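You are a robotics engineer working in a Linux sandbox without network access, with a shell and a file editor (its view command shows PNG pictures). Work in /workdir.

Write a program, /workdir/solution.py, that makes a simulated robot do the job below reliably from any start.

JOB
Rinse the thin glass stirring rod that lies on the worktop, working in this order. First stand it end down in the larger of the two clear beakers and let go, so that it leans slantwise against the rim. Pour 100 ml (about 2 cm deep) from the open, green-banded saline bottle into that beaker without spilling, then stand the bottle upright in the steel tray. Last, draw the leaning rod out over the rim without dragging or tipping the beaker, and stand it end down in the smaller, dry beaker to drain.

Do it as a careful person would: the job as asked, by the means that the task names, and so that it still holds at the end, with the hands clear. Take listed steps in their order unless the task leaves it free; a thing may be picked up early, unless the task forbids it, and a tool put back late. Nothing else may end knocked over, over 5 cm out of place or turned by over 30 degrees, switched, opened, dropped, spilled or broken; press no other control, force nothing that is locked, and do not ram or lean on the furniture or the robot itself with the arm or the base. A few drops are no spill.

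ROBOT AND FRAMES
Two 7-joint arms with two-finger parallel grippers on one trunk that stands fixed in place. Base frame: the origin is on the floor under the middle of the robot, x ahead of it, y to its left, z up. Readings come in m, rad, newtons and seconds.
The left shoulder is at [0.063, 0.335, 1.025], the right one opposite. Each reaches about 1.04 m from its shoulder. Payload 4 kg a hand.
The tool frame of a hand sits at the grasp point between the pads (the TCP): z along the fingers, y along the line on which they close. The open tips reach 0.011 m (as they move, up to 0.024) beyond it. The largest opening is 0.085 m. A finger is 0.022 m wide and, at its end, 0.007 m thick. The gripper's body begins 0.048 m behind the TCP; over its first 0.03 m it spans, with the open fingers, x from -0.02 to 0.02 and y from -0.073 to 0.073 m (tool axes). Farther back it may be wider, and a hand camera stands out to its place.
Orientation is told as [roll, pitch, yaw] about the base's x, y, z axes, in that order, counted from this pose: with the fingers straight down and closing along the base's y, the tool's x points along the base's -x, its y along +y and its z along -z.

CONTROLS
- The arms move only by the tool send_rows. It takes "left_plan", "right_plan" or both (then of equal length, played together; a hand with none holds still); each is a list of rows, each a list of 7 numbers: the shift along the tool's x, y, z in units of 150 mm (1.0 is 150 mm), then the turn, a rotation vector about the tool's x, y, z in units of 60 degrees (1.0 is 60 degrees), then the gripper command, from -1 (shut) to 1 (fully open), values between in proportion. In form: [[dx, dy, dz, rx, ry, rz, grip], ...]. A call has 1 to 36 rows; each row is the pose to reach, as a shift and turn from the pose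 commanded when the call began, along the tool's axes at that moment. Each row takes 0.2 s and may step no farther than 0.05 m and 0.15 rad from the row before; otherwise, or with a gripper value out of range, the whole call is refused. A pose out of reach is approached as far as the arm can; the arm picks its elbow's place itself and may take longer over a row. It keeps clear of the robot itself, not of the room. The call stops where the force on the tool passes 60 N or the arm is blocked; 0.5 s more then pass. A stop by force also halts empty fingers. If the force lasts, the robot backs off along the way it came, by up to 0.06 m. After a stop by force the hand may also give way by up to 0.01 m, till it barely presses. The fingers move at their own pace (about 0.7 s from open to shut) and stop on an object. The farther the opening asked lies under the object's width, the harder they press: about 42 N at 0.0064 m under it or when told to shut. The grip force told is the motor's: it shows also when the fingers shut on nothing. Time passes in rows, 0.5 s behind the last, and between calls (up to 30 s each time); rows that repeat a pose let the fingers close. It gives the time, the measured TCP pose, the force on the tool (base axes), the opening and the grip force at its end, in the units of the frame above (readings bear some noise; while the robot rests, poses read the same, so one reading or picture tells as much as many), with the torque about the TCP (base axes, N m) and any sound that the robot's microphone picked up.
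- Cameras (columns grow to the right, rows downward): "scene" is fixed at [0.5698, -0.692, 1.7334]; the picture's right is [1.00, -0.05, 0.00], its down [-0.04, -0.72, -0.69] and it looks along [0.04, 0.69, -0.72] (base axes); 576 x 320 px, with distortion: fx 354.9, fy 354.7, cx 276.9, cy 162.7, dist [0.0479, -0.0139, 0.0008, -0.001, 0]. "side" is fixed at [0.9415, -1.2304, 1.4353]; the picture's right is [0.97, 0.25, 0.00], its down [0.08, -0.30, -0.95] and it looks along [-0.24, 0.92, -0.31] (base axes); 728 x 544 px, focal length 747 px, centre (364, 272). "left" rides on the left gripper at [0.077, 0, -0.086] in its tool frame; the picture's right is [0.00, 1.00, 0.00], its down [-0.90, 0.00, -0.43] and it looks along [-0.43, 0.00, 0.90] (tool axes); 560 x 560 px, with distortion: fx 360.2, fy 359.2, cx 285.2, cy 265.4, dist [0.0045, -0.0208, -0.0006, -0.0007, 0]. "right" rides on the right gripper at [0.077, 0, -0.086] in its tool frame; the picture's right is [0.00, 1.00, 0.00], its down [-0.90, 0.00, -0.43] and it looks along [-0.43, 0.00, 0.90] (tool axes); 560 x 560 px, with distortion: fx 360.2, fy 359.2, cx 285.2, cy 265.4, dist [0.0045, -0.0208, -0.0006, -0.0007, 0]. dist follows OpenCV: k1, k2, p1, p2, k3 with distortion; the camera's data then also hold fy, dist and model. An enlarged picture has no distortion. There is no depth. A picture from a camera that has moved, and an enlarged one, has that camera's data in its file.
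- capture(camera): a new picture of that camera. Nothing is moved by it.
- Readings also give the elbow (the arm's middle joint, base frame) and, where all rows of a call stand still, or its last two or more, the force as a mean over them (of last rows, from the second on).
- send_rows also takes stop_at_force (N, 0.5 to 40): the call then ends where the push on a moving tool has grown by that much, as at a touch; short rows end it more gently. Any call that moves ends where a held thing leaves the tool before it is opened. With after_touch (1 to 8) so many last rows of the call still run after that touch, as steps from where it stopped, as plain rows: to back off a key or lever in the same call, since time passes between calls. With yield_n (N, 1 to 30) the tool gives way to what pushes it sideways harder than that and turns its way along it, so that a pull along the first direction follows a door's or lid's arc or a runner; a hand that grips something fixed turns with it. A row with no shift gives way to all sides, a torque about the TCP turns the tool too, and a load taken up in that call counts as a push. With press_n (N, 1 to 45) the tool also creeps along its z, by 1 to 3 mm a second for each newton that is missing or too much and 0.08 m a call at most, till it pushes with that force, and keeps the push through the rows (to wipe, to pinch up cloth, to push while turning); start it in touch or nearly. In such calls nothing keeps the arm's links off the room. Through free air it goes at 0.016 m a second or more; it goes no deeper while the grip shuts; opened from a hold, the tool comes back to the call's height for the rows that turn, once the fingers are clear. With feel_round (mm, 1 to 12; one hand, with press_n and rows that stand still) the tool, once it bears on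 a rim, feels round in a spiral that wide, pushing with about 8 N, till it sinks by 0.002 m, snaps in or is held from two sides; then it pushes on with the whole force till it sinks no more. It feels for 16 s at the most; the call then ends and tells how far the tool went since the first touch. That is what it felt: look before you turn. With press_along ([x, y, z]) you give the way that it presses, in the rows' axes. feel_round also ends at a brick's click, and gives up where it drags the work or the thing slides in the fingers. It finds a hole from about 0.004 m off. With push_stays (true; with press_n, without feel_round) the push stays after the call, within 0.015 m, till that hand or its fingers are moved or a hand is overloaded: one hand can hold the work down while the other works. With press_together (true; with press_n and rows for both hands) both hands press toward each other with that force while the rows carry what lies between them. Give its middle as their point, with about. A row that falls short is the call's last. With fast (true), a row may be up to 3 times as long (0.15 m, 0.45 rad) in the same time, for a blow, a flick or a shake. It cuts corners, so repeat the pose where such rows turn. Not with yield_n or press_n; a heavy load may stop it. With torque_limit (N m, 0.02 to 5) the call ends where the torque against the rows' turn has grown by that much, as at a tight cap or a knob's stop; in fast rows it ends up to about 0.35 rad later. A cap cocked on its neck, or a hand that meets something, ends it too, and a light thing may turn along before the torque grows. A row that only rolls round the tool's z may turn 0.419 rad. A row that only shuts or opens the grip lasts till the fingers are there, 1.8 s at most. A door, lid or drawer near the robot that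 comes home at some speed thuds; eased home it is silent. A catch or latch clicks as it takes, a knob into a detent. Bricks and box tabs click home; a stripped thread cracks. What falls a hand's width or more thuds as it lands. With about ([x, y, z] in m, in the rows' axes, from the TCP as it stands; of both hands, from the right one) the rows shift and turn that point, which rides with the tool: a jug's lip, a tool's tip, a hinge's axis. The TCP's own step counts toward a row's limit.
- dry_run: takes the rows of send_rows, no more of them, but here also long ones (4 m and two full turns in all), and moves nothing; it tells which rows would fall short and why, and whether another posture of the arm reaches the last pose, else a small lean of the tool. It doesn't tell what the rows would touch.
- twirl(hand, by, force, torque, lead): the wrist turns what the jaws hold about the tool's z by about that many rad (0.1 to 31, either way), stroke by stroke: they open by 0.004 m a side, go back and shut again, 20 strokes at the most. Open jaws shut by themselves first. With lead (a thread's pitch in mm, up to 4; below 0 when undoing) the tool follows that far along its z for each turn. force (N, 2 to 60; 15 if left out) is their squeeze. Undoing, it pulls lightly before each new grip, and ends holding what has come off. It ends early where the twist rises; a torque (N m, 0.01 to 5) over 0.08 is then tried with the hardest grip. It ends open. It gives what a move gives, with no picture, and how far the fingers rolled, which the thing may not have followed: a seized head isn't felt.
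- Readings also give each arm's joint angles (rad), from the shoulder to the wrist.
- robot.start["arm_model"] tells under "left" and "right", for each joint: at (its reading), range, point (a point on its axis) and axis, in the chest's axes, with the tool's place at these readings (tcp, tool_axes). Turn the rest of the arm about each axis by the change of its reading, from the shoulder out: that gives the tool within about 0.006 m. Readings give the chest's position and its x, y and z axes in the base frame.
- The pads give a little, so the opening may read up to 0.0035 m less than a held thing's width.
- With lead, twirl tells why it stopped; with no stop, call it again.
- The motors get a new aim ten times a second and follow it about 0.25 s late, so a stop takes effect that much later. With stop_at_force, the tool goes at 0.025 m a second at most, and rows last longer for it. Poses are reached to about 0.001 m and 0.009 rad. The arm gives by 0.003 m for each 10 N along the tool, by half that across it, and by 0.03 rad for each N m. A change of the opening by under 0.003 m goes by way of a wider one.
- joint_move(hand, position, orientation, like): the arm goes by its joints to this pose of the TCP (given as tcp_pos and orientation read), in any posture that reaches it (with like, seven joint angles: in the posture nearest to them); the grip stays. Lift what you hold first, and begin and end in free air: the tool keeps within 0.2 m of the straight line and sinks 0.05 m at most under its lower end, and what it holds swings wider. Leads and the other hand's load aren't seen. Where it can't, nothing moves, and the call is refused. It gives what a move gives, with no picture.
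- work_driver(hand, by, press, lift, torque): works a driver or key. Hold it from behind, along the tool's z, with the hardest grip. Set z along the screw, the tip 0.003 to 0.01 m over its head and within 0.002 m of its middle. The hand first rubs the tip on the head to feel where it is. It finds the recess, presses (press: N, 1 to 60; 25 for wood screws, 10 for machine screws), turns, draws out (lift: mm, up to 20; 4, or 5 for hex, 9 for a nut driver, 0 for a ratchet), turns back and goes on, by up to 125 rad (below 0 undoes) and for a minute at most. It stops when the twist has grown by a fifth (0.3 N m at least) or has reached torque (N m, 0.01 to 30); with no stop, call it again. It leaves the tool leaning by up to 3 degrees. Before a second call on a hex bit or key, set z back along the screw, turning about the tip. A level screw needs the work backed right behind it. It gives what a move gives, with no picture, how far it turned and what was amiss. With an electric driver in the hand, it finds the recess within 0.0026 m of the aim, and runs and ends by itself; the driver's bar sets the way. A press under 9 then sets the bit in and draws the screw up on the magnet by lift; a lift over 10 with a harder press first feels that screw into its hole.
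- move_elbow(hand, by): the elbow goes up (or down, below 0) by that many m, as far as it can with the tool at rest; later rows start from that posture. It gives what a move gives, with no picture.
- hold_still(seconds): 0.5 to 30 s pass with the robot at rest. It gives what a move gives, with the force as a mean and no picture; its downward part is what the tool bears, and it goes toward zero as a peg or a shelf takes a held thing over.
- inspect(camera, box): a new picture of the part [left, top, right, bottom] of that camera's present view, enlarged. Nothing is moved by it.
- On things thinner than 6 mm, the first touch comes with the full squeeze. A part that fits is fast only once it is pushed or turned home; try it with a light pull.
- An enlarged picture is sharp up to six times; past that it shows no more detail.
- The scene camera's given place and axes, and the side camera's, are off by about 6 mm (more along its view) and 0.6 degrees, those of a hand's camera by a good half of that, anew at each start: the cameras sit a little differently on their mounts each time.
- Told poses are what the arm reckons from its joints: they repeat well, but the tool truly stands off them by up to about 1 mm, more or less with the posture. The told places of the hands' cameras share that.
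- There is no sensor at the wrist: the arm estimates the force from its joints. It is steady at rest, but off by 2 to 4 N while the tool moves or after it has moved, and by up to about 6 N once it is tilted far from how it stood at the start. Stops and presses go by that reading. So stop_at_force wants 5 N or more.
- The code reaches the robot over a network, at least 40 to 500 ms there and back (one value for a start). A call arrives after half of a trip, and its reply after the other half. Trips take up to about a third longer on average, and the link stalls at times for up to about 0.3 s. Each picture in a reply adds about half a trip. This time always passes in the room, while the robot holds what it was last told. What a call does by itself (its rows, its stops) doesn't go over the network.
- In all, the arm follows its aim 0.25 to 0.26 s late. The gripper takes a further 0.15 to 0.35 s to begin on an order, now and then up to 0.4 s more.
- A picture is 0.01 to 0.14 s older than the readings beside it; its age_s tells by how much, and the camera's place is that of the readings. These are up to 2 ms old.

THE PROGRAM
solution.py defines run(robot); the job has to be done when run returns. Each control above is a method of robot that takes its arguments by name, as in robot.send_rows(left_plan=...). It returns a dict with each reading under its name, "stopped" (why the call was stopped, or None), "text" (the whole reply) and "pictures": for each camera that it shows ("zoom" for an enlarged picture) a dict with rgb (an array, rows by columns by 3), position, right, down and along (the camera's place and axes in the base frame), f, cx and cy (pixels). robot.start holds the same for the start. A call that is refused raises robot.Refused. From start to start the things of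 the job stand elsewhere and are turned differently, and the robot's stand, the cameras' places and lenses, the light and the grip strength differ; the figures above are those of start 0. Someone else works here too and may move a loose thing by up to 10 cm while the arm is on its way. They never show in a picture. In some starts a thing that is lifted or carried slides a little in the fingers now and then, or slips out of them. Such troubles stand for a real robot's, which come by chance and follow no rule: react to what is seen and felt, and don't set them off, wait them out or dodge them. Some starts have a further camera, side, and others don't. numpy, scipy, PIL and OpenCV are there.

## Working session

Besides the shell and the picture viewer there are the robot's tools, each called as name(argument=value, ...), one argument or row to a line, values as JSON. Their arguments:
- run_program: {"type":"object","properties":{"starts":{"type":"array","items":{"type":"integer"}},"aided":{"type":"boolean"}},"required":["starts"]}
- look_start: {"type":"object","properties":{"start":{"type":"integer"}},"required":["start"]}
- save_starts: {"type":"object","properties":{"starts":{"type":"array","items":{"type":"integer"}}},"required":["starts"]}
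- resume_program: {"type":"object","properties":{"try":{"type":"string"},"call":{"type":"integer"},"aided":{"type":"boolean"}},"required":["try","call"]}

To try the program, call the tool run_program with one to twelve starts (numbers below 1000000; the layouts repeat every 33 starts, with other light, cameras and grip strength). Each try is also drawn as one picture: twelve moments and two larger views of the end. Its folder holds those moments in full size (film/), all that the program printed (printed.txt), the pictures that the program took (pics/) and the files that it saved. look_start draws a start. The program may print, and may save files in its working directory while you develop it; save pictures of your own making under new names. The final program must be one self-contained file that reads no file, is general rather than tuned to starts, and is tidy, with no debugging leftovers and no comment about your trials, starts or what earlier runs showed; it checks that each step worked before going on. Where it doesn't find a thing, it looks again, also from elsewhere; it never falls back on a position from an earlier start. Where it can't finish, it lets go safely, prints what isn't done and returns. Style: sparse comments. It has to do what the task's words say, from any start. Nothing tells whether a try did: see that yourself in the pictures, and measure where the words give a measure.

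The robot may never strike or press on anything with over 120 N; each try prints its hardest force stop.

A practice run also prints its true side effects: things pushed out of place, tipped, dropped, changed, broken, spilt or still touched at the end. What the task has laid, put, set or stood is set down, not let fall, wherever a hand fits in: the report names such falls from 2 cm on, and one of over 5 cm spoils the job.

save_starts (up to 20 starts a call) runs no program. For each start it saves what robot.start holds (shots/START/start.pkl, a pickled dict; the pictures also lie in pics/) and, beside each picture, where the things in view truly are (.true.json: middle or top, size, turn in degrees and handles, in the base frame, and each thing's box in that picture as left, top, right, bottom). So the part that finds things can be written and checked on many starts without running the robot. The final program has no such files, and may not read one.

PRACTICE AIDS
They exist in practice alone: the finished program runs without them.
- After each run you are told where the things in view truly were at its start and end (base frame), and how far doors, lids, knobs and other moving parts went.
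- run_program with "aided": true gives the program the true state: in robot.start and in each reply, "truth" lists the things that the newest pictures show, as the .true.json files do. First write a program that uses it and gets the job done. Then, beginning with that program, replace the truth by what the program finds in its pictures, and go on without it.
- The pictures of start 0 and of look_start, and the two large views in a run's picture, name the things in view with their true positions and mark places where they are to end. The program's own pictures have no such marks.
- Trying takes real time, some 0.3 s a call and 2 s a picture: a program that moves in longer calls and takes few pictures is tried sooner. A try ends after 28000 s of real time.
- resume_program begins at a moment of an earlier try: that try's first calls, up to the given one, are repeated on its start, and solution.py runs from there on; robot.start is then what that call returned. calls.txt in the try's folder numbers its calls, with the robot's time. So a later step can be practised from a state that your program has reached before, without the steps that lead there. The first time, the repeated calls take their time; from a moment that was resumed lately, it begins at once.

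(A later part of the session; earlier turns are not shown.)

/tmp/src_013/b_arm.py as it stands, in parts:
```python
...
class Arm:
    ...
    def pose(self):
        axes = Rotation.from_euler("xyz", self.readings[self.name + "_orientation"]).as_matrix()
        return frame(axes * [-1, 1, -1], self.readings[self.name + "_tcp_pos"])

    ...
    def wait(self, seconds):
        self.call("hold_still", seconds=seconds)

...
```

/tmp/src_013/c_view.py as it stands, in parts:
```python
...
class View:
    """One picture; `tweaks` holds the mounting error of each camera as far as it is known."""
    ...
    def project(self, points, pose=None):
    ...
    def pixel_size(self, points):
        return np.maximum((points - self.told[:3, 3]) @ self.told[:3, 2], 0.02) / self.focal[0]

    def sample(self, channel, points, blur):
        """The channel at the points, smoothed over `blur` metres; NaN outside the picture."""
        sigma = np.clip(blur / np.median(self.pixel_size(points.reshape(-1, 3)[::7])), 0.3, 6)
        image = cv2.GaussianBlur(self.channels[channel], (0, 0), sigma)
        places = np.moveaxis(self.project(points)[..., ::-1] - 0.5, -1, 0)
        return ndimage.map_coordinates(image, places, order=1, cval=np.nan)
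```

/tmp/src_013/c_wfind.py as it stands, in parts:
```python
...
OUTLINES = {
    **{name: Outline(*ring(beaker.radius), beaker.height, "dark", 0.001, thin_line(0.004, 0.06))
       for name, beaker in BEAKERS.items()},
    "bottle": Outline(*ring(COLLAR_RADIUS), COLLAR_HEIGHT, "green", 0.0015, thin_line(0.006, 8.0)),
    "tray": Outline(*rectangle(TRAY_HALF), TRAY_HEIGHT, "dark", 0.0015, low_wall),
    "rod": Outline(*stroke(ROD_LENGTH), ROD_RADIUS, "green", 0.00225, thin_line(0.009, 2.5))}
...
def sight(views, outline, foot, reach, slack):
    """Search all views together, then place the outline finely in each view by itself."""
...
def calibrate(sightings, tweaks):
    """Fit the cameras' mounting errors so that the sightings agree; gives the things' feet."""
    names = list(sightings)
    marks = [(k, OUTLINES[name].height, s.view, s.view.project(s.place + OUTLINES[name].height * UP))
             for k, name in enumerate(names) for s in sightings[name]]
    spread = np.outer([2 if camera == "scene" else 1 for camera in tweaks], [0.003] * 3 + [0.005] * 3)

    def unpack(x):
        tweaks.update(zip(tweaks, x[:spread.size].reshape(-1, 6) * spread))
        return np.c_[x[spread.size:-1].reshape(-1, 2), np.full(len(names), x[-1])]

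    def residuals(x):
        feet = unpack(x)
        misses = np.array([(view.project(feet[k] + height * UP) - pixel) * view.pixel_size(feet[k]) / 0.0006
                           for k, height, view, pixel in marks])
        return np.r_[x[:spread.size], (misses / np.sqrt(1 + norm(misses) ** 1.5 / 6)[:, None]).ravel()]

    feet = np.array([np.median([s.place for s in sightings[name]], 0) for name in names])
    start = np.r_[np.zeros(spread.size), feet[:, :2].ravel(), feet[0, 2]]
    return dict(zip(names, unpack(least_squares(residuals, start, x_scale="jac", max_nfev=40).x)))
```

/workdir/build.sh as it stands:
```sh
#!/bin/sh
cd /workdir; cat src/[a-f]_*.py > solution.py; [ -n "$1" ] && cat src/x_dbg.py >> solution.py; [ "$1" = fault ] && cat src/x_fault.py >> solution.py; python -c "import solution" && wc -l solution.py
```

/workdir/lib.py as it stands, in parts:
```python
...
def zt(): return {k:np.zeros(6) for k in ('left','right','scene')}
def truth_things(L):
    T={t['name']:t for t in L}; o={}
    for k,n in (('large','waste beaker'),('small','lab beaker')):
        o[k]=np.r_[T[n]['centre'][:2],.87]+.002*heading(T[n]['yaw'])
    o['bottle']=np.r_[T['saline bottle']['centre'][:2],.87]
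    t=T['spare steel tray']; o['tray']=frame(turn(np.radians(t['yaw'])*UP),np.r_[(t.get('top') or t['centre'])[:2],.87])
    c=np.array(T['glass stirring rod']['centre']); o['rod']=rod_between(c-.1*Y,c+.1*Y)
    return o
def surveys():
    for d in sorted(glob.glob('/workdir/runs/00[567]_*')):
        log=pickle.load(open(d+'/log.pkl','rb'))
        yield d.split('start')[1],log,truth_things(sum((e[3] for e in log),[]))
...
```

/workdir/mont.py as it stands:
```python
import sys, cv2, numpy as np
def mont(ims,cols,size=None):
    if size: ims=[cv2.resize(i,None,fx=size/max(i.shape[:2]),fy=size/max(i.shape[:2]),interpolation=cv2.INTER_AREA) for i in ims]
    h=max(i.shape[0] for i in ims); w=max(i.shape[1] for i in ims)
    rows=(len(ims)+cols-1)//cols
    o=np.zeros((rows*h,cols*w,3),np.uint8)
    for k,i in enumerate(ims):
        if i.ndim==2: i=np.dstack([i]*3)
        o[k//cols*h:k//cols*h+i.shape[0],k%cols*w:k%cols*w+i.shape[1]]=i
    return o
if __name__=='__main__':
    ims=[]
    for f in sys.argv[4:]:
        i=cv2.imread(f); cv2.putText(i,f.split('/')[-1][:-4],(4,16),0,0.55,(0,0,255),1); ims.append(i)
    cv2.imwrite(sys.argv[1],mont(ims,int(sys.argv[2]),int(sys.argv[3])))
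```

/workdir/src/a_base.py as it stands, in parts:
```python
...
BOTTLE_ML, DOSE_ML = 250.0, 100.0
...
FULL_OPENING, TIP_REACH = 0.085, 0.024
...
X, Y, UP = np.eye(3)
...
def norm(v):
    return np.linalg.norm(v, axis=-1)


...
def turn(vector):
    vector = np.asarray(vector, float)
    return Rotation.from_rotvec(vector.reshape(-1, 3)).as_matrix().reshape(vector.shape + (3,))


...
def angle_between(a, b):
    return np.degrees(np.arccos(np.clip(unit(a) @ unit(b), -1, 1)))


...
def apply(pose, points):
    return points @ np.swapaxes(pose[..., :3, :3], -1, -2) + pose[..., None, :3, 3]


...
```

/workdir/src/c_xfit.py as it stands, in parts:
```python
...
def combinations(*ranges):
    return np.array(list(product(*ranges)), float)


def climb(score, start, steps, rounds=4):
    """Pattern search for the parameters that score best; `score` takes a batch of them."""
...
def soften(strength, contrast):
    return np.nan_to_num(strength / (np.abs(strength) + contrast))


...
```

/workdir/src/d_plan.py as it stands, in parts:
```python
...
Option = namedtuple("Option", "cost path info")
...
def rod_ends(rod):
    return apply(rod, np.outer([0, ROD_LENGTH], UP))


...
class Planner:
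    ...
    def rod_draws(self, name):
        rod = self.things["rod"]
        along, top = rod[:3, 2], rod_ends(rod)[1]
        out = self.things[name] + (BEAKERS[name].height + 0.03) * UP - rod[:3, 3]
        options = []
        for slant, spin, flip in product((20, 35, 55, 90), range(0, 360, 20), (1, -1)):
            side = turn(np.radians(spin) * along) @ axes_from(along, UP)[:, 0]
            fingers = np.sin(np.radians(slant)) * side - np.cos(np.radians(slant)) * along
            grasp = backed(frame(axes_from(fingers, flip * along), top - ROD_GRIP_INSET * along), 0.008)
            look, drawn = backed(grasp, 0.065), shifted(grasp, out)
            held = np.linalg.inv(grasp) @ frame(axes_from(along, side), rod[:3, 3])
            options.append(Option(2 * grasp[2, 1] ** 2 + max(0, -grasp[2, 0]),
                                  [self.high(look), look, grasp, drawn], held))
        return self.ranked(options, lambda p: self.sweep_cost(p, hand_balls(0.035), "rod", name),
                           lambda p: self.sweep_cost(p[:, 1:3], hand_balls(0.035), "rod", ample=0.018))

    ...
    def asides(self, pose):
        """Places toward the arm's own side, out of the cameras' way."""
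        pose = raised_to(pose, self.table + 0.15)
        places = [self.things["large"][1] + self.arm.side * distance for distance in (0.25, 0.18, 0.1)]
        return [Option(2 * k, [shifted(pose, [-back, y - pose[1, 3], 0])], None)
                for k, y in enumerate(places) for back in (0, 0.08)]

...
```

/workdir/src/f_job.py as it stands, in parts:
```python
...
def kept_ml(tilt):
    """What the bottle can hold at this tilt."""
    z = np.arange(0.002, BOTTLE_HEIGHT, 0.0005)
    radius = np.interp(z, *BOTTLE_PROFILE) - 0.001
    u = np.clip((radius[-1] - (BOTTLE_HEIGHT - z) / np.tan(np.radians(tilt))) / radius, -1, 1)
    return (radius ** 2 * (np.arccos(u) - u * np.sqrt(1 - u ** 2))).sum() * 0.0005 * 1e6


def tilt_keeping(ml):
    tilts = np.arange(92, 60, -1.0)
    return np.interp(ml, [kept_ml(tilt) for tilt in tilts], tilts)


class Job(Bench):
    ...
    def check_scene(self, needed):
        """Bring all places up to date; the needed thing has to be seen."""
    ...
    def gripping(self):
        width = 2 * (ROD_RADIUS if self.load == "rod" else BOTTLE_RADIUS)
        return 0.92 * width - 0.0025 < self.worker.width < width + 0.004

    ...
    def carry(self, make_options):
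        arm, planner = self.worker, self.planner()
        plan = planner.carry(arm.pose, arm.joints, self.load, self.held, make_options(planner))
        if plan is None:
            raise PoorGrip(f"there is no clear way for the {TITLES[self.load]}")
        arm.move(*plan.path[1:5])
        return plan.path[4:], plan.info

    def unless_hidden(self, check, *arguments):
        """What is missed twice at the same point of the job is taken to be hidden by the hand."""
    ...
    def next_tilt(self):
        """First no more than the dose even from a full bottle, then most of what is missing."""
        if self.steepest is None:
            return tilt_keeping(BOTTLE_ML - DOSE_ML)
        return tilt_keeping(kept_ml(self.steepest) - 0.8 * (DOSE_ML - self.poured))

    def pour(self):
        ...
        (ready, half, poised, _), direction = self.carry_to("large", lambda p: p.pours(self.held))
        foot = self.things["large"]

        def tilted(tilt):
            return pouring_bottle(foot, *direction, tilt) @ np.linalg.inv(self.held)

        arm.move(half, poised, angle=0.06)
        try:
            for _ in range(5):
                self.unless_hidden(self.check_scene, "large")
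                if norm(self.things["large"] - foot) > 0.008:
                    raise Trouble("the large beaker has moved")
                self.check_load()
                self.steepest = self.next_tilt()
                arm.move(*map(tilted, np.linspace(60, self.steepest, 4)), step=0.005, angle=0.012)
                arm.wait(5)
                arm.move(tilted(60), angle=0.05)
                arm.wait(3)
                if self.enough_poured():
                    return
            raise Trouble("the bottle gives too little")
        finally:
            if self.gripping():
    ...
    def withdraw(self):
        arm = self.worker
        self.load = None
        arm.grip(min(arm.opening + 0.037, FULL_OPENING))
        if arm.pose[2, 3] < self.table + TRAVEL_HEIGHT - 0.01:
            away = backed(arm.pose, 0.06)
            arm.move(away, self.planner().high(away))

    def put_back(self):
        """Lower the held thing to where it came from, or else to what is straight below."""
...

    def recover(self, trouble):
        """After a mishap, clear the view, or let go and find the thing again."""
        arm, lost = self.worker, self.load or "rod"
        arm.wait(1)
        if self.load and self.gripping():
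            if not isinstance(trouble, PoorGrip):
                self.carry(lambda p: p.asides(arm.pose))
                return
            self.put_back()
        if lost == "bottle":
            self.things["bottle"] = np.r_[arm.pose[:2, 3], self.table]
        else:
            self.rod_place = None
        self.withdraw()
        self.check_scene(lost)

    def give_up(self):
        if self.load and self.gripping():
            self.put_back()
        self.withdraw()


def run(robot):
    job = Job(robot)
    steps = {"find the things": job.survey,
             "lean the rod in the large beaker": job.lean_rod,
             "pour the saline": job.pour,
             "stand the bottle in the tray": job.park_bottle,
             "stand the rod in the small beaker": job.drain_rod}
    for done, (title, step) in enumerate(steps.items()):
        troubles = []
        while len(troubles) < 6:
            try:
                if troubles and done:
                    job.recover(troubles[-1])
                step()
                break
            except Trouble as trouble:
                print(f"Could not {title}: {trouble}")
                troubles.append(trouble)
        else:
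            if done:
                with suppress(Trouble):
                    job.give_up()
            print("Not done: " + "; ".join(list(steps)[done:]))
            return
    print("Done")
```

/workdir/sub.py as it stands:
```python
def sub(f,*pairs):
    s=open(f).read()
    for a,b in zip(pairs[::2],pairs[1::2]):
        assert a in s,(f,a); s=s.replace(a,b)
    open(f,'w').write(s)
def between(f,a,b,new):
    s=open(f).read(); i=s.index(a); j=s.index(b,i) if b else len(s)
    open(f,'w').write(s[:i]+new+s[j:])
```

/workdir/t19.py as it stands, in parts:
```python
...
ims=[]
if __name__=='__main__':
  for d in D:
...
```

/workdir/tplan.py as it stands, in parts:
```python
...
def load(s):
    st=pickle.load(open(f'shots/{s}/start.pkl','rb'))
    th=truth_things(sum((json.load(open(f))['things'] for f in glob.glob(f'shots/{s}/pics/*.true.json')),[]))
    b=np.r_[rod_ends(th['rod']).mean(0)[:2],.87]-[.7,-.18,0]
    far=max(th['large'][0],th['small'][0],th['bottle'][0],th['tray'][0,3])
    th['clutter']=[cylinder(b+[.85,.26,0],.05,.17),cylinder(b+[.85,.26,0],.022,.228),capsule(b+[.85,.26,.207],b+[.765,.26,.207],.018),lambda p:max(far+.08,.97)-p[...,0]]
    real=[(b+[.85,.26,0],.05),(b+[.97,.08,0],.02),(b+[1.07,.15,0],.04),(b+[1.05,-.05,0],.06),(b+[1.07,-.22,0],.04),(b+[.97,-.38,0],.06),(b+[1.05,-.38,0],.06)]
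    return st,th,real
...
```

View /workdir/v/a.png

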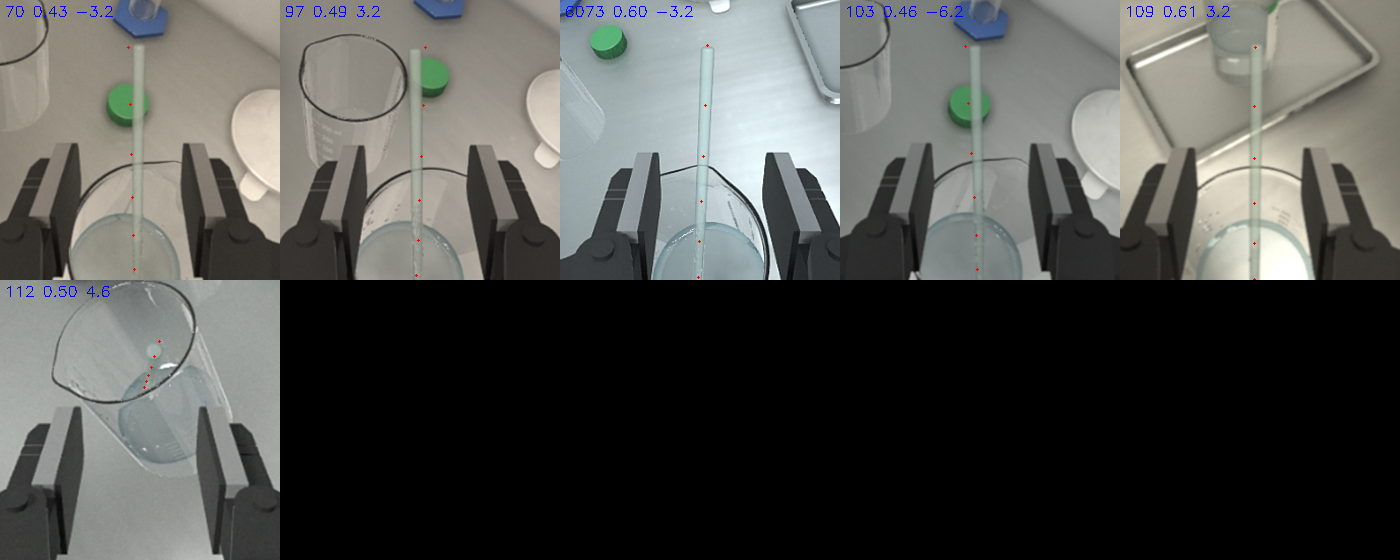

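```bash
cd /workdir && cat > t20.py <<'E'
from lib import *
def fingertip_shift(views, tools):
    run = np.linspace(0, 1, 6)[:, None]
    y = FULL_OPENING / 2
    edges = [((-0.011, y, -0.015), (-0.011, y, 0.009), Y), ((-0.009, y, 0.011), (0.009, y, 0.011), Y), ((0.011, y + 0.001, 0.011), (0.011, y + 0.006, 0.011), UP)]
    points = np.array([[(np.linspace(a, b, 6) + d * n) * [1, s, 1] for a, b, n in edges for s in (-1, 1)] for d in (-0.0007, 0.0007)]).reshape(2, 1, -1, 3)
    def score(shifts):
        return sum(soften(np.abs(np.subtract(*v.sample("dark", apply(t, points + shifts[:, None]), 0.0004))), 0.5).mean(1) for v, t in zip(views, tools)) / len(views)
    shifts = combinations(*[np.arange(-0.008, 0.0081, 0.001)] * 3)
    best = climb(score, shifts[np.argmax(score(shifts))], 0.0005)
    return best, score(best[None])[0]
if __name__=='__main__':
  R=[]; ims=[]
  for d in sorted(glob.glob('runs/01[0-5]_*'))[::2]:
    log=pickle.load(open(d+'/log.pkl','rb'))
    for cam in ('left','right'):
        es=[e for e in log[:7] if e[1]==cam]
        b,s=fingertip_shift([View(cam,e[2],zt()) for e in es],[e[4][cam] for e in es])
        b2,_=fingertip_shift([View(cam,e[2],log[-1][6]) for e in es],[e[4][cam] for e in es])
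        C=np.array([[0,1,0],[-.9,0,-.43],[-.43,0,.9]]); R.append(np.r_[C@b*1e3,C@b2*1e3,s])
  R=np.array(R); print(R[:16]); print('mean',R.mean(0),'sd',R.std(0),'min',R.min(0),'max',R.max(0))
E
time python t20.py
```

```text
[[-0.44  3.84 -4.87 -0.94  4.44 -2.92  0.39]
 [-1.38  2.81 -5.15  0.06  3.67 -2.05  0.43]
 [ 2.62  0.22 -6.53  0.38 -0.3  -4.29  0.37]
 [ 0.88  2.28 -9.69  1.31 -0.52 -5.43  0.41]
 [ 0.75  1.   -0.07  1.56  2.73 -0.36  0.41]
 [ 0.38  5.41 -3.22  2.06  1.14 -1.81  0.43]
 [-2.75  1.55  7.17  0.31  2.96  5.08  0.41]
 [-1.94  1.16  0.9   0.81  0.67  1.77  0.44]
 [-0.19 -0.32 -0.78 -1.25  0.57  2.14  0.37]
 [ 1.56  1.32  5.05  0.31  0.7   3.31  0.42]
 [-0.69  1.62  6.44 -0.62 -0.07  0.87  0.41]
 [-0.62  0.82  0.6  -2.06  3.31  4.07  0.44]
 [-4.63 -1.26  6.1  -0.5   1.28  0.06  0.42]
 [-1.94  1.6  -0.75 -2.94  1.49  2.23  0.46]
 [-2.81  1.65  6.24 -1.44 -0.22  1.76  0.4 ]
 [ 2.69  6.05  6.14 -0.38  2.42  2.75  0.44]]
mean [-0.13  2.15 -0.72 -0.1   1.65 -0.82  0.41] sd [2.18 2.19 4.57 1.18 1.44 2.78 0.03] min [ -4.63  -2.56 -10.93  -2.94  -0.75  -7.58   0.3 ] max [5.88 7.2  9.49 2.75 6.02 5.08 0.46]
real	0m40.395s
user	0m38.935s
sys	0m1.329s
```

```bash
cd /workdir && python - <<'E'
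from sub import *
between('src/c_wfind.py','def calibrate(',None,'''def fingertip_mark(views, tools):
    """The point between the open fingertips in the hand camera's axes, as told and as seen."""
    half = FULL_OPENING / 2
    edges = [((-0.0124, half, -0.016), (-0.0124, half, 0.0075), Y),
             ((-0.0104, half, 0.0095), (0.0076, half, 0.0095), Y),
             ((0.0096, half + 0.001, 0.0095), (0.0096, half + 0.006, 0.0095), UP)]
    sides = np.reshape([(np.linspace(a, b, 6) + step * across) * [1, finger, 1] for step in (-0.0007, 0.0007)
                        for a, b, across in edges for finger in (-1, 1)], (2, 1, -1, 3))

    def score(shifts):
        samples = [view.sample("dark", apply(tool, sides + shifts[:, None]), 0.0004)
                   for view, tool in zip(views, tools)]
        return sum(soften(np.abs(one - other), 0.5).mean(1) for one, other in samples)

    mount = np.linalg.inv(tools[0]) @ views[0].told
    shifts = combinations(*[np.arange(-0.008, 0.0081, 0.001)] * 3) * [1, 1, 2] @ mount[:3, :3].T
    shift = climb(score, shifts[np.argmax(score(shifts))], 0.0005)
    return apply(np.linalg.inv(mount), np.array([0 * shift, shift]))


def calibrate(sightings, fingertips, tweaks):
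    """Fit the cameras' mounting errors so that the sightings agree; gives the things' feet."""
    names = list(sightings)
    marks = [(k, OUTLINES[name].height, s.view, s.view.project(s.place + OUTLINES[name].height * UP))
             for k, name in enumerate(names) for s in sightings[name]]
    spread = np.outer([2 if camera == "scene" else 1 for camera in tweaks], [0.0025, 0.0025] + [0.005] * 4)

    def unpack(x):
        tweaks.update(zip(tweaks, x[:spread.size].reshape(-1, 6) * spread))
        return np.c_[x[spread.size:-1].reshape(-1, 2), np.full(len(names), x[-1])]

    def residuals(x):
        feet = unpack(x)
        misses = [(view.project(feet[k] + height * UP) - pixel) * view.pixel_size(feet[k]) / 0.0006
                  for k, height, view, pixel in marks]
        misses += [(turn(tweaks[camera][3:]) @ seen + tweaks[camera][:3] - told) / [0.0003, 0.0006, 0.0012]
                   for camera, (told, seen) in fingertips.items()]
        return np.concatenate([x[:spread.size]] + [miss / np.sqrt(1 + norm(miss) ** 1.5 / 6) for miss in misses])

    feet = np.array([np.median([s.place for s in sightings[name]], 0) for name in names])
    start = np.r_[np.zeros(spread.size), feet[:, :2].ravel(), feet[0, 2]]
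    return dict(zip(names, unpack(least_squares(residuals, start, x_scale="jac", max_nfev=40).x)))
''')
E
cat > t21.py <<'E'
from lib import *
exec(open('src/e_bench.py').read())
part=int(sys.argv[1]); R=[]
for d in sorted(glob.glob('runs/01[01245]_*'))[part::2]:
    log=pickle.load(open(d+'/log.pkl','rb')); T=truth_things(sum((e[3] for e in log[:8]),[])); tw=zt()
    views=[View(e[1],e[2],tw) for e in log[:10]]
    at={n:np.r_[(rod_ends(T[n]).mean(0) if n=='rod' else T[n])[:2],.872] for n in ('large','small','bottle','rod')}
    marks={n:[s for s in sight(views[:7],OUTLINES[n],at[n],.04,.012) if s.score>.42] for n in at}
    for n,k in (('large',7),('small',7),('bottle',8),('rod',9)): marks[n]+=[s for s in sight([views[k]],OUTLINES[n],at[n],.03,.002) if s.score>.4]
    tips={c:fingertip_mark([v for v in views[:7] if v.camera==c],[e[4][c] for e in log[:7] if e[1]==c]) for c in ('left','right')}
    row=[]
    for t in ({},tips):
        f=calibrate(marks,t,tw); row+=list(np.mean([f[n]-T[n] for n in ('large','small','bottle')],0)*1e3)
    for c,(told,seen) in tips.items(): row+=list((turn(tw[c][3:])@seen+tw[c][:3]-told)*1e3)
    R.append(row)
np.save(f'/tmp/cal{part}.npy',R)
E
(python t21.py 0 & python t21.py 1; wait); python -c "
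import numpy as np; np.set_printoptions(precision=2,suppress=True,linewidth=200)
R=np.r_[np.load('/tmp/cal0.npy'),np.load('/tmp/cal1.npy')]; print(len(R)); print('mean',R.mean(0)); print('sd  ',R.std(0)); print('max ',np.abs(R).max(0))"
```

```text
50
mean [-0.29  0.05 -0.66 -0.46  0.   -0.73  0.14 -0.12 -0.02 -0.05  0.16  0.71]
sd   [1.12 1.38 0.83 1.24 1.28 0.89 0.88 1.6  3.38 0.65 1.62 2.64]
max  [ 2.69  3.65  2.39  3.71  3.28  2.58  3.53  6.85 10.4   3.18  6.62  9.33]
```

```bash
cd /workdir && python - <<'E'
from sub import *
sub('src/c_wfind.py','''        misses += [(turn(tweaks[camera][3:]) @ seen + tweaks[camera][:3] - told) / [0.0003, 0.0006, 0.0012]
                   for camera, (told, seen) in fingertips.items()]
        return np.concatenate([x[:spread.size]] + ''','''        tips = [(turn(tweaks[camera][3:]) @ seen + tweaks[camera][:3] - told) / [0.0003, 0.0015, 0.004]
                for camera, (told, seen) in fingertips.items()]
        return np.concatenate([x[:spread.size]] + tips + ''')
E
(python t21.py 0 & python t21.py 1; wait); python -c "
import numpy as np; np.set_printoptions(precision=2,suppress=True,linewidth=200)
R=np.r_[np.load('/tmp/cal0.npy'),np.load('/tmp/cal1.npy')]; print(len(R)); print('mean',R.mean(0)); print('sd  ',R.std(0)); print('max ',np.abs(R).max(0))"
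```

```text
50
mean [-0.29  0.05 -0.66 -0.4   0.06 -0.65 -0.01 -0.24 -0.2  -0.    0.06  0.57]
sd   [1.12 1.38 0.83 1.15 1.34 0.86 0.16 1.38 3.75 0.13 1.63 3.16]
max  [2.69 3.65 2.39 3.17 2.99 2.37 0.37 4.19 8.71 0.3  4.28 7.95]
```

```bash
cd /workdir && cp /tmp/src_013/c_wfind.py src/c_wfind.py && python - <<'E'
from sub import *
sub('src/c_wfind.py','[0.003] * 3 + [0.005] * 3','[0.0025] * 2 + [0.005] * 4')
E
grep "fit_rod" runs/016_start112/trace.txt | cut -c15-100 | sed -n 4,22p; python - <<'E'
import glob,pickle,numpy as np,re
for d in sorted(glob.glob('/workdir/runs/01[0-6]_*')):
    on=False; first=None; out=[]
    for l in open(d+'/trace.txt'):
        if 'lean_rod.let_go' in l: on=True; first=None
        if 'drain_rod.take_up' in l or ' recover' in l: on=False
        m=re.match(r'\s+fit_rod \[(.*?)\] mid \[(.*?)\]',l)
        if m and on:
            p=np.array(m[2].split(),float)
            if first is None: first=p
            elif np.linalg.norm(p-first)>.006: out.append('%.0f [%s]'%(1000*np.linalg.norm(p-first),m[1]))
    if out: print(d[14:],*out)
E
```

```text
[0.551 0.624 0.254] mid [0.782 0.046 0.961] dir [ 0.004 -0.526  0.85 ] 0.4s
[0.156 0.38  0.021] mid [ 0.865 -0.079  0.872] dir [-0.414  0.91   0.019] 0.3s
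[-0.01   0.474  0.152] mid [0.782 0.045 0.96 ] dir [-0.004 -0.53   0.848] 0.3s
[ 0.     0.217 -0.011] mid [0.903 0.165 0.957] dir [ 0.465 -0.293  0.835] 0.3s
[0.004 0.573 0.168] mid [0.782 0.046 0.96 ] dir [ 0.004 -0.528  0.849] 0.5s
[0.149 0.584 0.154] mid [0.782 0.045 0.96 ] dir [ 0.021 -0.548  0.836] 0.5s
[0.    0.474 0.382] mid [0.856 0.168 0.959] dir [-0.398 -0.351  0.848] 0.5s
010_start66 6 [0.    0.513 0.456] 6 [0.183 0.434 0.287]
010_start70 15 [0. 0. 0.] 15 [0. 0. 0.]
010_start71 6 [ 0.215 -0.003  0.   ] 16 [0.    0.007 0.   ] 16 [0.    0.006 0.   ]
010_start72 8 [ 0.297  0.153 -0.023]
010_start74 11 [0.248 0.    0.   ] 16 [0. 0. 0.] 16 [0. 0. 0.] 16 [0. 0. 0.]
010_start77 15 [0.    0.    0.004] 15 [ 0.    -0.008  0.002]
011_start80 9 [0.268 0.015 0.001] 19 [0.    0.003 0.   ] 19 [ 0.    -0.012  0.   ]
011_start84 6 [0.265 0.171 0.019]
011_start85 24 [0.    0.018 0.   ] 24 [ 0.    -0.004  0.   ] 7 [ 0.     0.362 -0.015] 7 [ 0.     0.36  -0.006] 7 [-0.004  0.337 -0.004]
011_start86 8 [0.    0.    0.121] 8 [0.    0.    0.125]
011_start88 25 [-0.021  0.001  0.005]
012_start91 7 [-0.002  0.207  0.142]
012_start92 22 [0. 0. 0.] 22 [0. 0. 0.]
012_start94 7 [ 0.    -0.011  0.326]
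012_start96 7 [0.    0.265 0.273]
013_start5062 6 [0.003 0.257 0.077] 6 [-0.011  0.248  0.122] 7 [0.341 0.129 0.006]
013_start7084 12 [ 0.01  -0.011  0.26 ]
014_start101 7 [0.    0.137 0.   ]
014_start107 7 [0.247 0.    0.06 ]
014_start108 20 [0.287 0.    0.   ]
014_start110 7 [ 0.    -0.009  0.18 ] 7 [ 0.    -0.006  0.176]
014_start99 7 [0.    0.232 0.084] 6 [0.    0.234 0.077] 36 [-0.049  0.24   0.007]
```

```bash
cd /workdir && python - <<'E'
from sub import *
sub('src/d_plan.py','''        for slant, spin, flip in product((20, 35, 55, 90), range(0, 360, 20), (1, -1)):''','''        slants = {90: 0, 55: 0.5, 35: 2, 20: 2.5}
        for slant, spin, flip in product(slants, range(0, 360, 20), (1, -1)):''',
'Option(2 * grasp[2, 1] ** 2 + max(0, -grasp[2, 0]),','Option(slants[slant] + 2 * grasp[2, 1] ** 2 + max(0, -grasp[2, 0]),')
sub('src/f_job.py','''        return tilt_keeping(kept_ml(self.steepest) - 0.8 * (DOSE_ML - self.poured))''','''        return tilt_keeping(kept_ml(self.steepest) - 0.8 * (DOSE_ML - self.poured))''',
'''            for _ in range(5):
                self.unless_hidden(self.check_scene, "large")''','''            tipped = None
            for _ in range(6):
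                self.unless_hidden(self.check_scene, "large")''',
'''                self.steepest = self.next_tilt()
''','''                if tipped is not None:
                    self.steepest = angle_between((tipped @ self.held)[:3, 2], UP)
                self.steepest = self.next_tilt()
                tipped = tilted(self.steepest)
''')
between('src/f_job.py','    def recover(','    def give_up','''    def recover(self, name, trouble):
        """After a mishap, clear the view, or let go and find the thing again."""
        arm = self.worker
        arm.wait(1)
        if self.load and self.gripping():
            if not isinstance(trouble, PoorGrip):
                self.carry(lambda p: p.asides(arm.pose))
                return
            self.put_back()
        if name == "rod":
            self.rod_place = None
        elif self.load:
            self.things["bottle"] = np.r_[arm.pose[:2, 3], self.table]
        self.withdraw()
        self.check_scene(name)

''')
between('src/f_job.py','def run(',None,'''def run(robot):
    job = Job(robot)
    steps = [("find the things", job.survey, None),
             ("lean the rod in the large beaker", job.lean_rod, "rod"),
             ("pour the saline", job.pour, "bottle"),
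             ("stand the bottle in the tray", job.park_bottle, "bottle"),
             ("stand the rod in the small beaker", job.drain_rod, "rod")]
    for done, (title, step, handled) in enumerate(steps):
        troubles = []
        while len(troubles) < 6:
            try:
                if troubles and handled:
                    job.recover(handled, troubles[-1])
                step()
                break
            except Trouble as trouble:
                print(f"Could not {title}: {trouble}")
                troubles.append(trouble)
        else:
            if handled:
                with suppress(Trouble):
                    job.give_up()
            print("Not done: " + "; ".join(title for title, _, _ in steps[done:]))
            return
    print("Done")
''')
E
./build.sh dbg; sed -n 25,80p tplan.py; for r in 014_start100 016_start132; do grep -v " pic \|sight " runs/$r/trace.txt | grep -B4 -A2 "pour.carry_to.*left the tool" | cut -c1-150; done;  grep -v " pic \|sight " runs/009_start68/trace.txt | grep -B4 -A2 "F .*left the tool" | cut -c1-150
```

```text
1557 solution.py
        p=pts(t,n)
        if p[:,0].min()>.52 and all(dist(t,m,p).min()>GAP for m in TITLES if m!=n and (lying or m!='rod')) and all(cylinder(c,r,1)(p).min()>GAP for c,r in real):
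            th.update(t); return o
GAP=.03
def main(s,seed,verbose=False):
    st,th,real=load(s); rng=np.random.default_rng([s,seed+1]); arms=[Arm(None,n,st) for n in ('right','left')]
    PL=lambda a:Planner(a,th,.87,[np.array([.44,-.44*a.side,1.5]),np.array(st['pictures']['scene']['position'])])
    when,what=[(0,'rod'),(1,'large'),(2,'bottle'),(3,'large'),(4,'tray'),(5,'large'),(6,'small'),(0,'small'),(0,'bottle'),(0,'tray')][seed%10] if seed>=0 else (9,0)
    note=[]
    def ev(k):
        if k==when: note.append((what,perturb(th,real,what,rng,k==0)))
    def choose(f):
        p=f(PL(arms[0]))
        if p is None or p.cost>9:
            q=f(PL(arms[1]))
            if q and (p is None or q.cost+2<p.cost): arms.reverse(); p=q
        return p
    def fail(step): print(s,seed,'FAIL',step,when,note,{n:(v[:2,3] if v.ndim==2 else v[:2]) for n,v in th.items() if n!='clutter'}.__repr__().replace('array','').replace("'",''),flush=True); return th,arms,PL
    lc=PL(arms[0]).lean_costs(); ev(0)
    a=choose(lambda P:P.fetch_rod(None,'large',lc))
    if not a: return fail('pick')
    ev(1); P=PL(arms[0]); b=P.carry(a.path[-1],a.last,'rod',a.info,P.rod_stands('large',a.info,lc))
    if not b: return fail('lean')
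    th['rod']=leaning_rod(th['large'],BEAKERS['large'],b.info); ev(2)
    a=choose(lambda P:P.fetch_bottle(True))
    if not a: return fail('bottle')
    ev(3); P=PL(arms[0]); b=P.carry(a.path[-1],a.last,'bottle',a.info,P.pours(a.info))
    if not b: return fail('pour')
    q=arms[0].rehearse(b.first[None],b.path[None,:5],P.obstacles('bottle'))[1][0]
    ev(4); c=P.carry(b.path[4],q,'bottle',a.info,P.bottle_stands(a.info))
    if not c: return fail('park')
    th['bottle']=(c.path[5]@a.info)[:3,3]; ev(5)
    lc={az:1.5*max(heading(az)[0],0) for az in range(0,360,20)}
    a=choose(lambda P:P.fetch_rod('large','small',lc))
    if not a: return fail('draw')
    ev(6); P=PL(arms[0]); b=P.carry(a.path[-1],a.last,'rod',a.info,P.rod_stands('small',a.info,lc))
    if not b: return fail('drain')
if __name__=='__main__':
    for s in range(int(sys.argv[1]),33,2):
        for seed in eval(sys.argv[2]): main(s,seed)
   TRUTH saline bottle [0.73  0.18  0.971] yaw 17.0 tilt 0 [0.899, 1.042] in tool [ 0.001 -0.    -0.   ]
      fit_held_bottle mid [-0.     0.001  0.003] diff [ 0.002 -0.001 -0.001  0.     0.009  0.   ] 0.3s
      fit_rod [0.    0.542 0.396] mid [0.68  0.05  0.957] dir [0.539 0.013 0.842] 0.5s
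      carry 5.8 (-75, 0) z [ 0.947  0.162 -0.277] 0.6s
112 t271 send_rows right pour.carry_to [0.6434, 0.1631, 1.0776] w 0.0484 F [2.9, 2.2, 2.0] stopped in row 8 (right hand): the held thing left the tool
   TRUTH saline bottle [0.727 0.177 0.941] yaw 12.0 tilt 0 [0.87, 1.013] in tool [-0.125 -0.014  0.1  ]
PRINT Could not pour the saline: the right arm stopped: stopped in row 8 (right hand): the held thing left the tool; the commanded pose is now the mea
   TRUTH saline bottle [ 0.886 -0.063  0.971] yaw -153.0 tilt 0 [0.899, 1.042] in tool [ 0.001 -0.     0.001]
      fit_held_bottle mid [-0.002 -0.     0.001] diff [ 0.001  0.    -0.002  0.    -0.     0.   ] 0.3s
      fit_rod [0.    0.538 0.433] mid [ 0.783 -0.008  0.958] dir [ 0.482 -0.241  0.842] 0.5s
      carry 10.6 (60, 0) z [ 0.775 -0.31  -0.551] 0.5s
91 t178 send_rows right pour.carry_to [0.8832, -0.0652, 1.1435] w 0.0484 F [0.2, -2.2, 2.5] stopped in row 9 (right hand): the held thing left the too
   TRUTH saline bottle [ 0.888 -0.065  0.941] yaw -162.0 tilt 0 [0.87, 1.013] in tool [-0.192  0.004  0.065]
PRINT Could not pour the saline: the right arm stopped: stopped in row 9 (right hand): the held thing left the tool; the commanded pose is now the mea
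      fit_held_bottle mid [ 0.001  0.001 -0.002] diff [-0.002 -0.001  0.002  0.    -0.     0.   ] 0.3s
      fit_rod [ 0.244  0.592 -0.023] mid [0.737 0.102 0.955] dir [-0.03  -0.539  0.841] 0.4s
80 t171 joint_move left pour.carry_to [0.4625, 0.409, 1.3924] w 0.0851 F [0.4, 1.9, -1.8]  
      carry 5.0 (-60, 0) z [ 0.772  0.31  -0.555] 0.1s
81 t174 send_rows right pour.carry_to [0.6852, 0.2161, 1.0848] w 0.0481 F [-0.9, -0.4, -1.1] stopped in row 7 (right hand): the held thing left the to
   TRUTH saline bottle [0.667 0.23  0.941] yaw 160.0 tilt 0 [0.87, 1.013] in tool [-0.028  0.018  0.01 ]
PRINT Could not pour the saline: the right arm stopped: stopped in row 7 (right hand): the held thing left the tool; the commanded pose is now the mea
```

```bash
cd /workdir && (nohup sh -c "python tplan.py 0 '[-1,5,6]'; python tplan.py 1 '[-1,5,6]'; echo finished" > /tmp/tplan.txt 2>&1 &); echo started
```

```text
started
```

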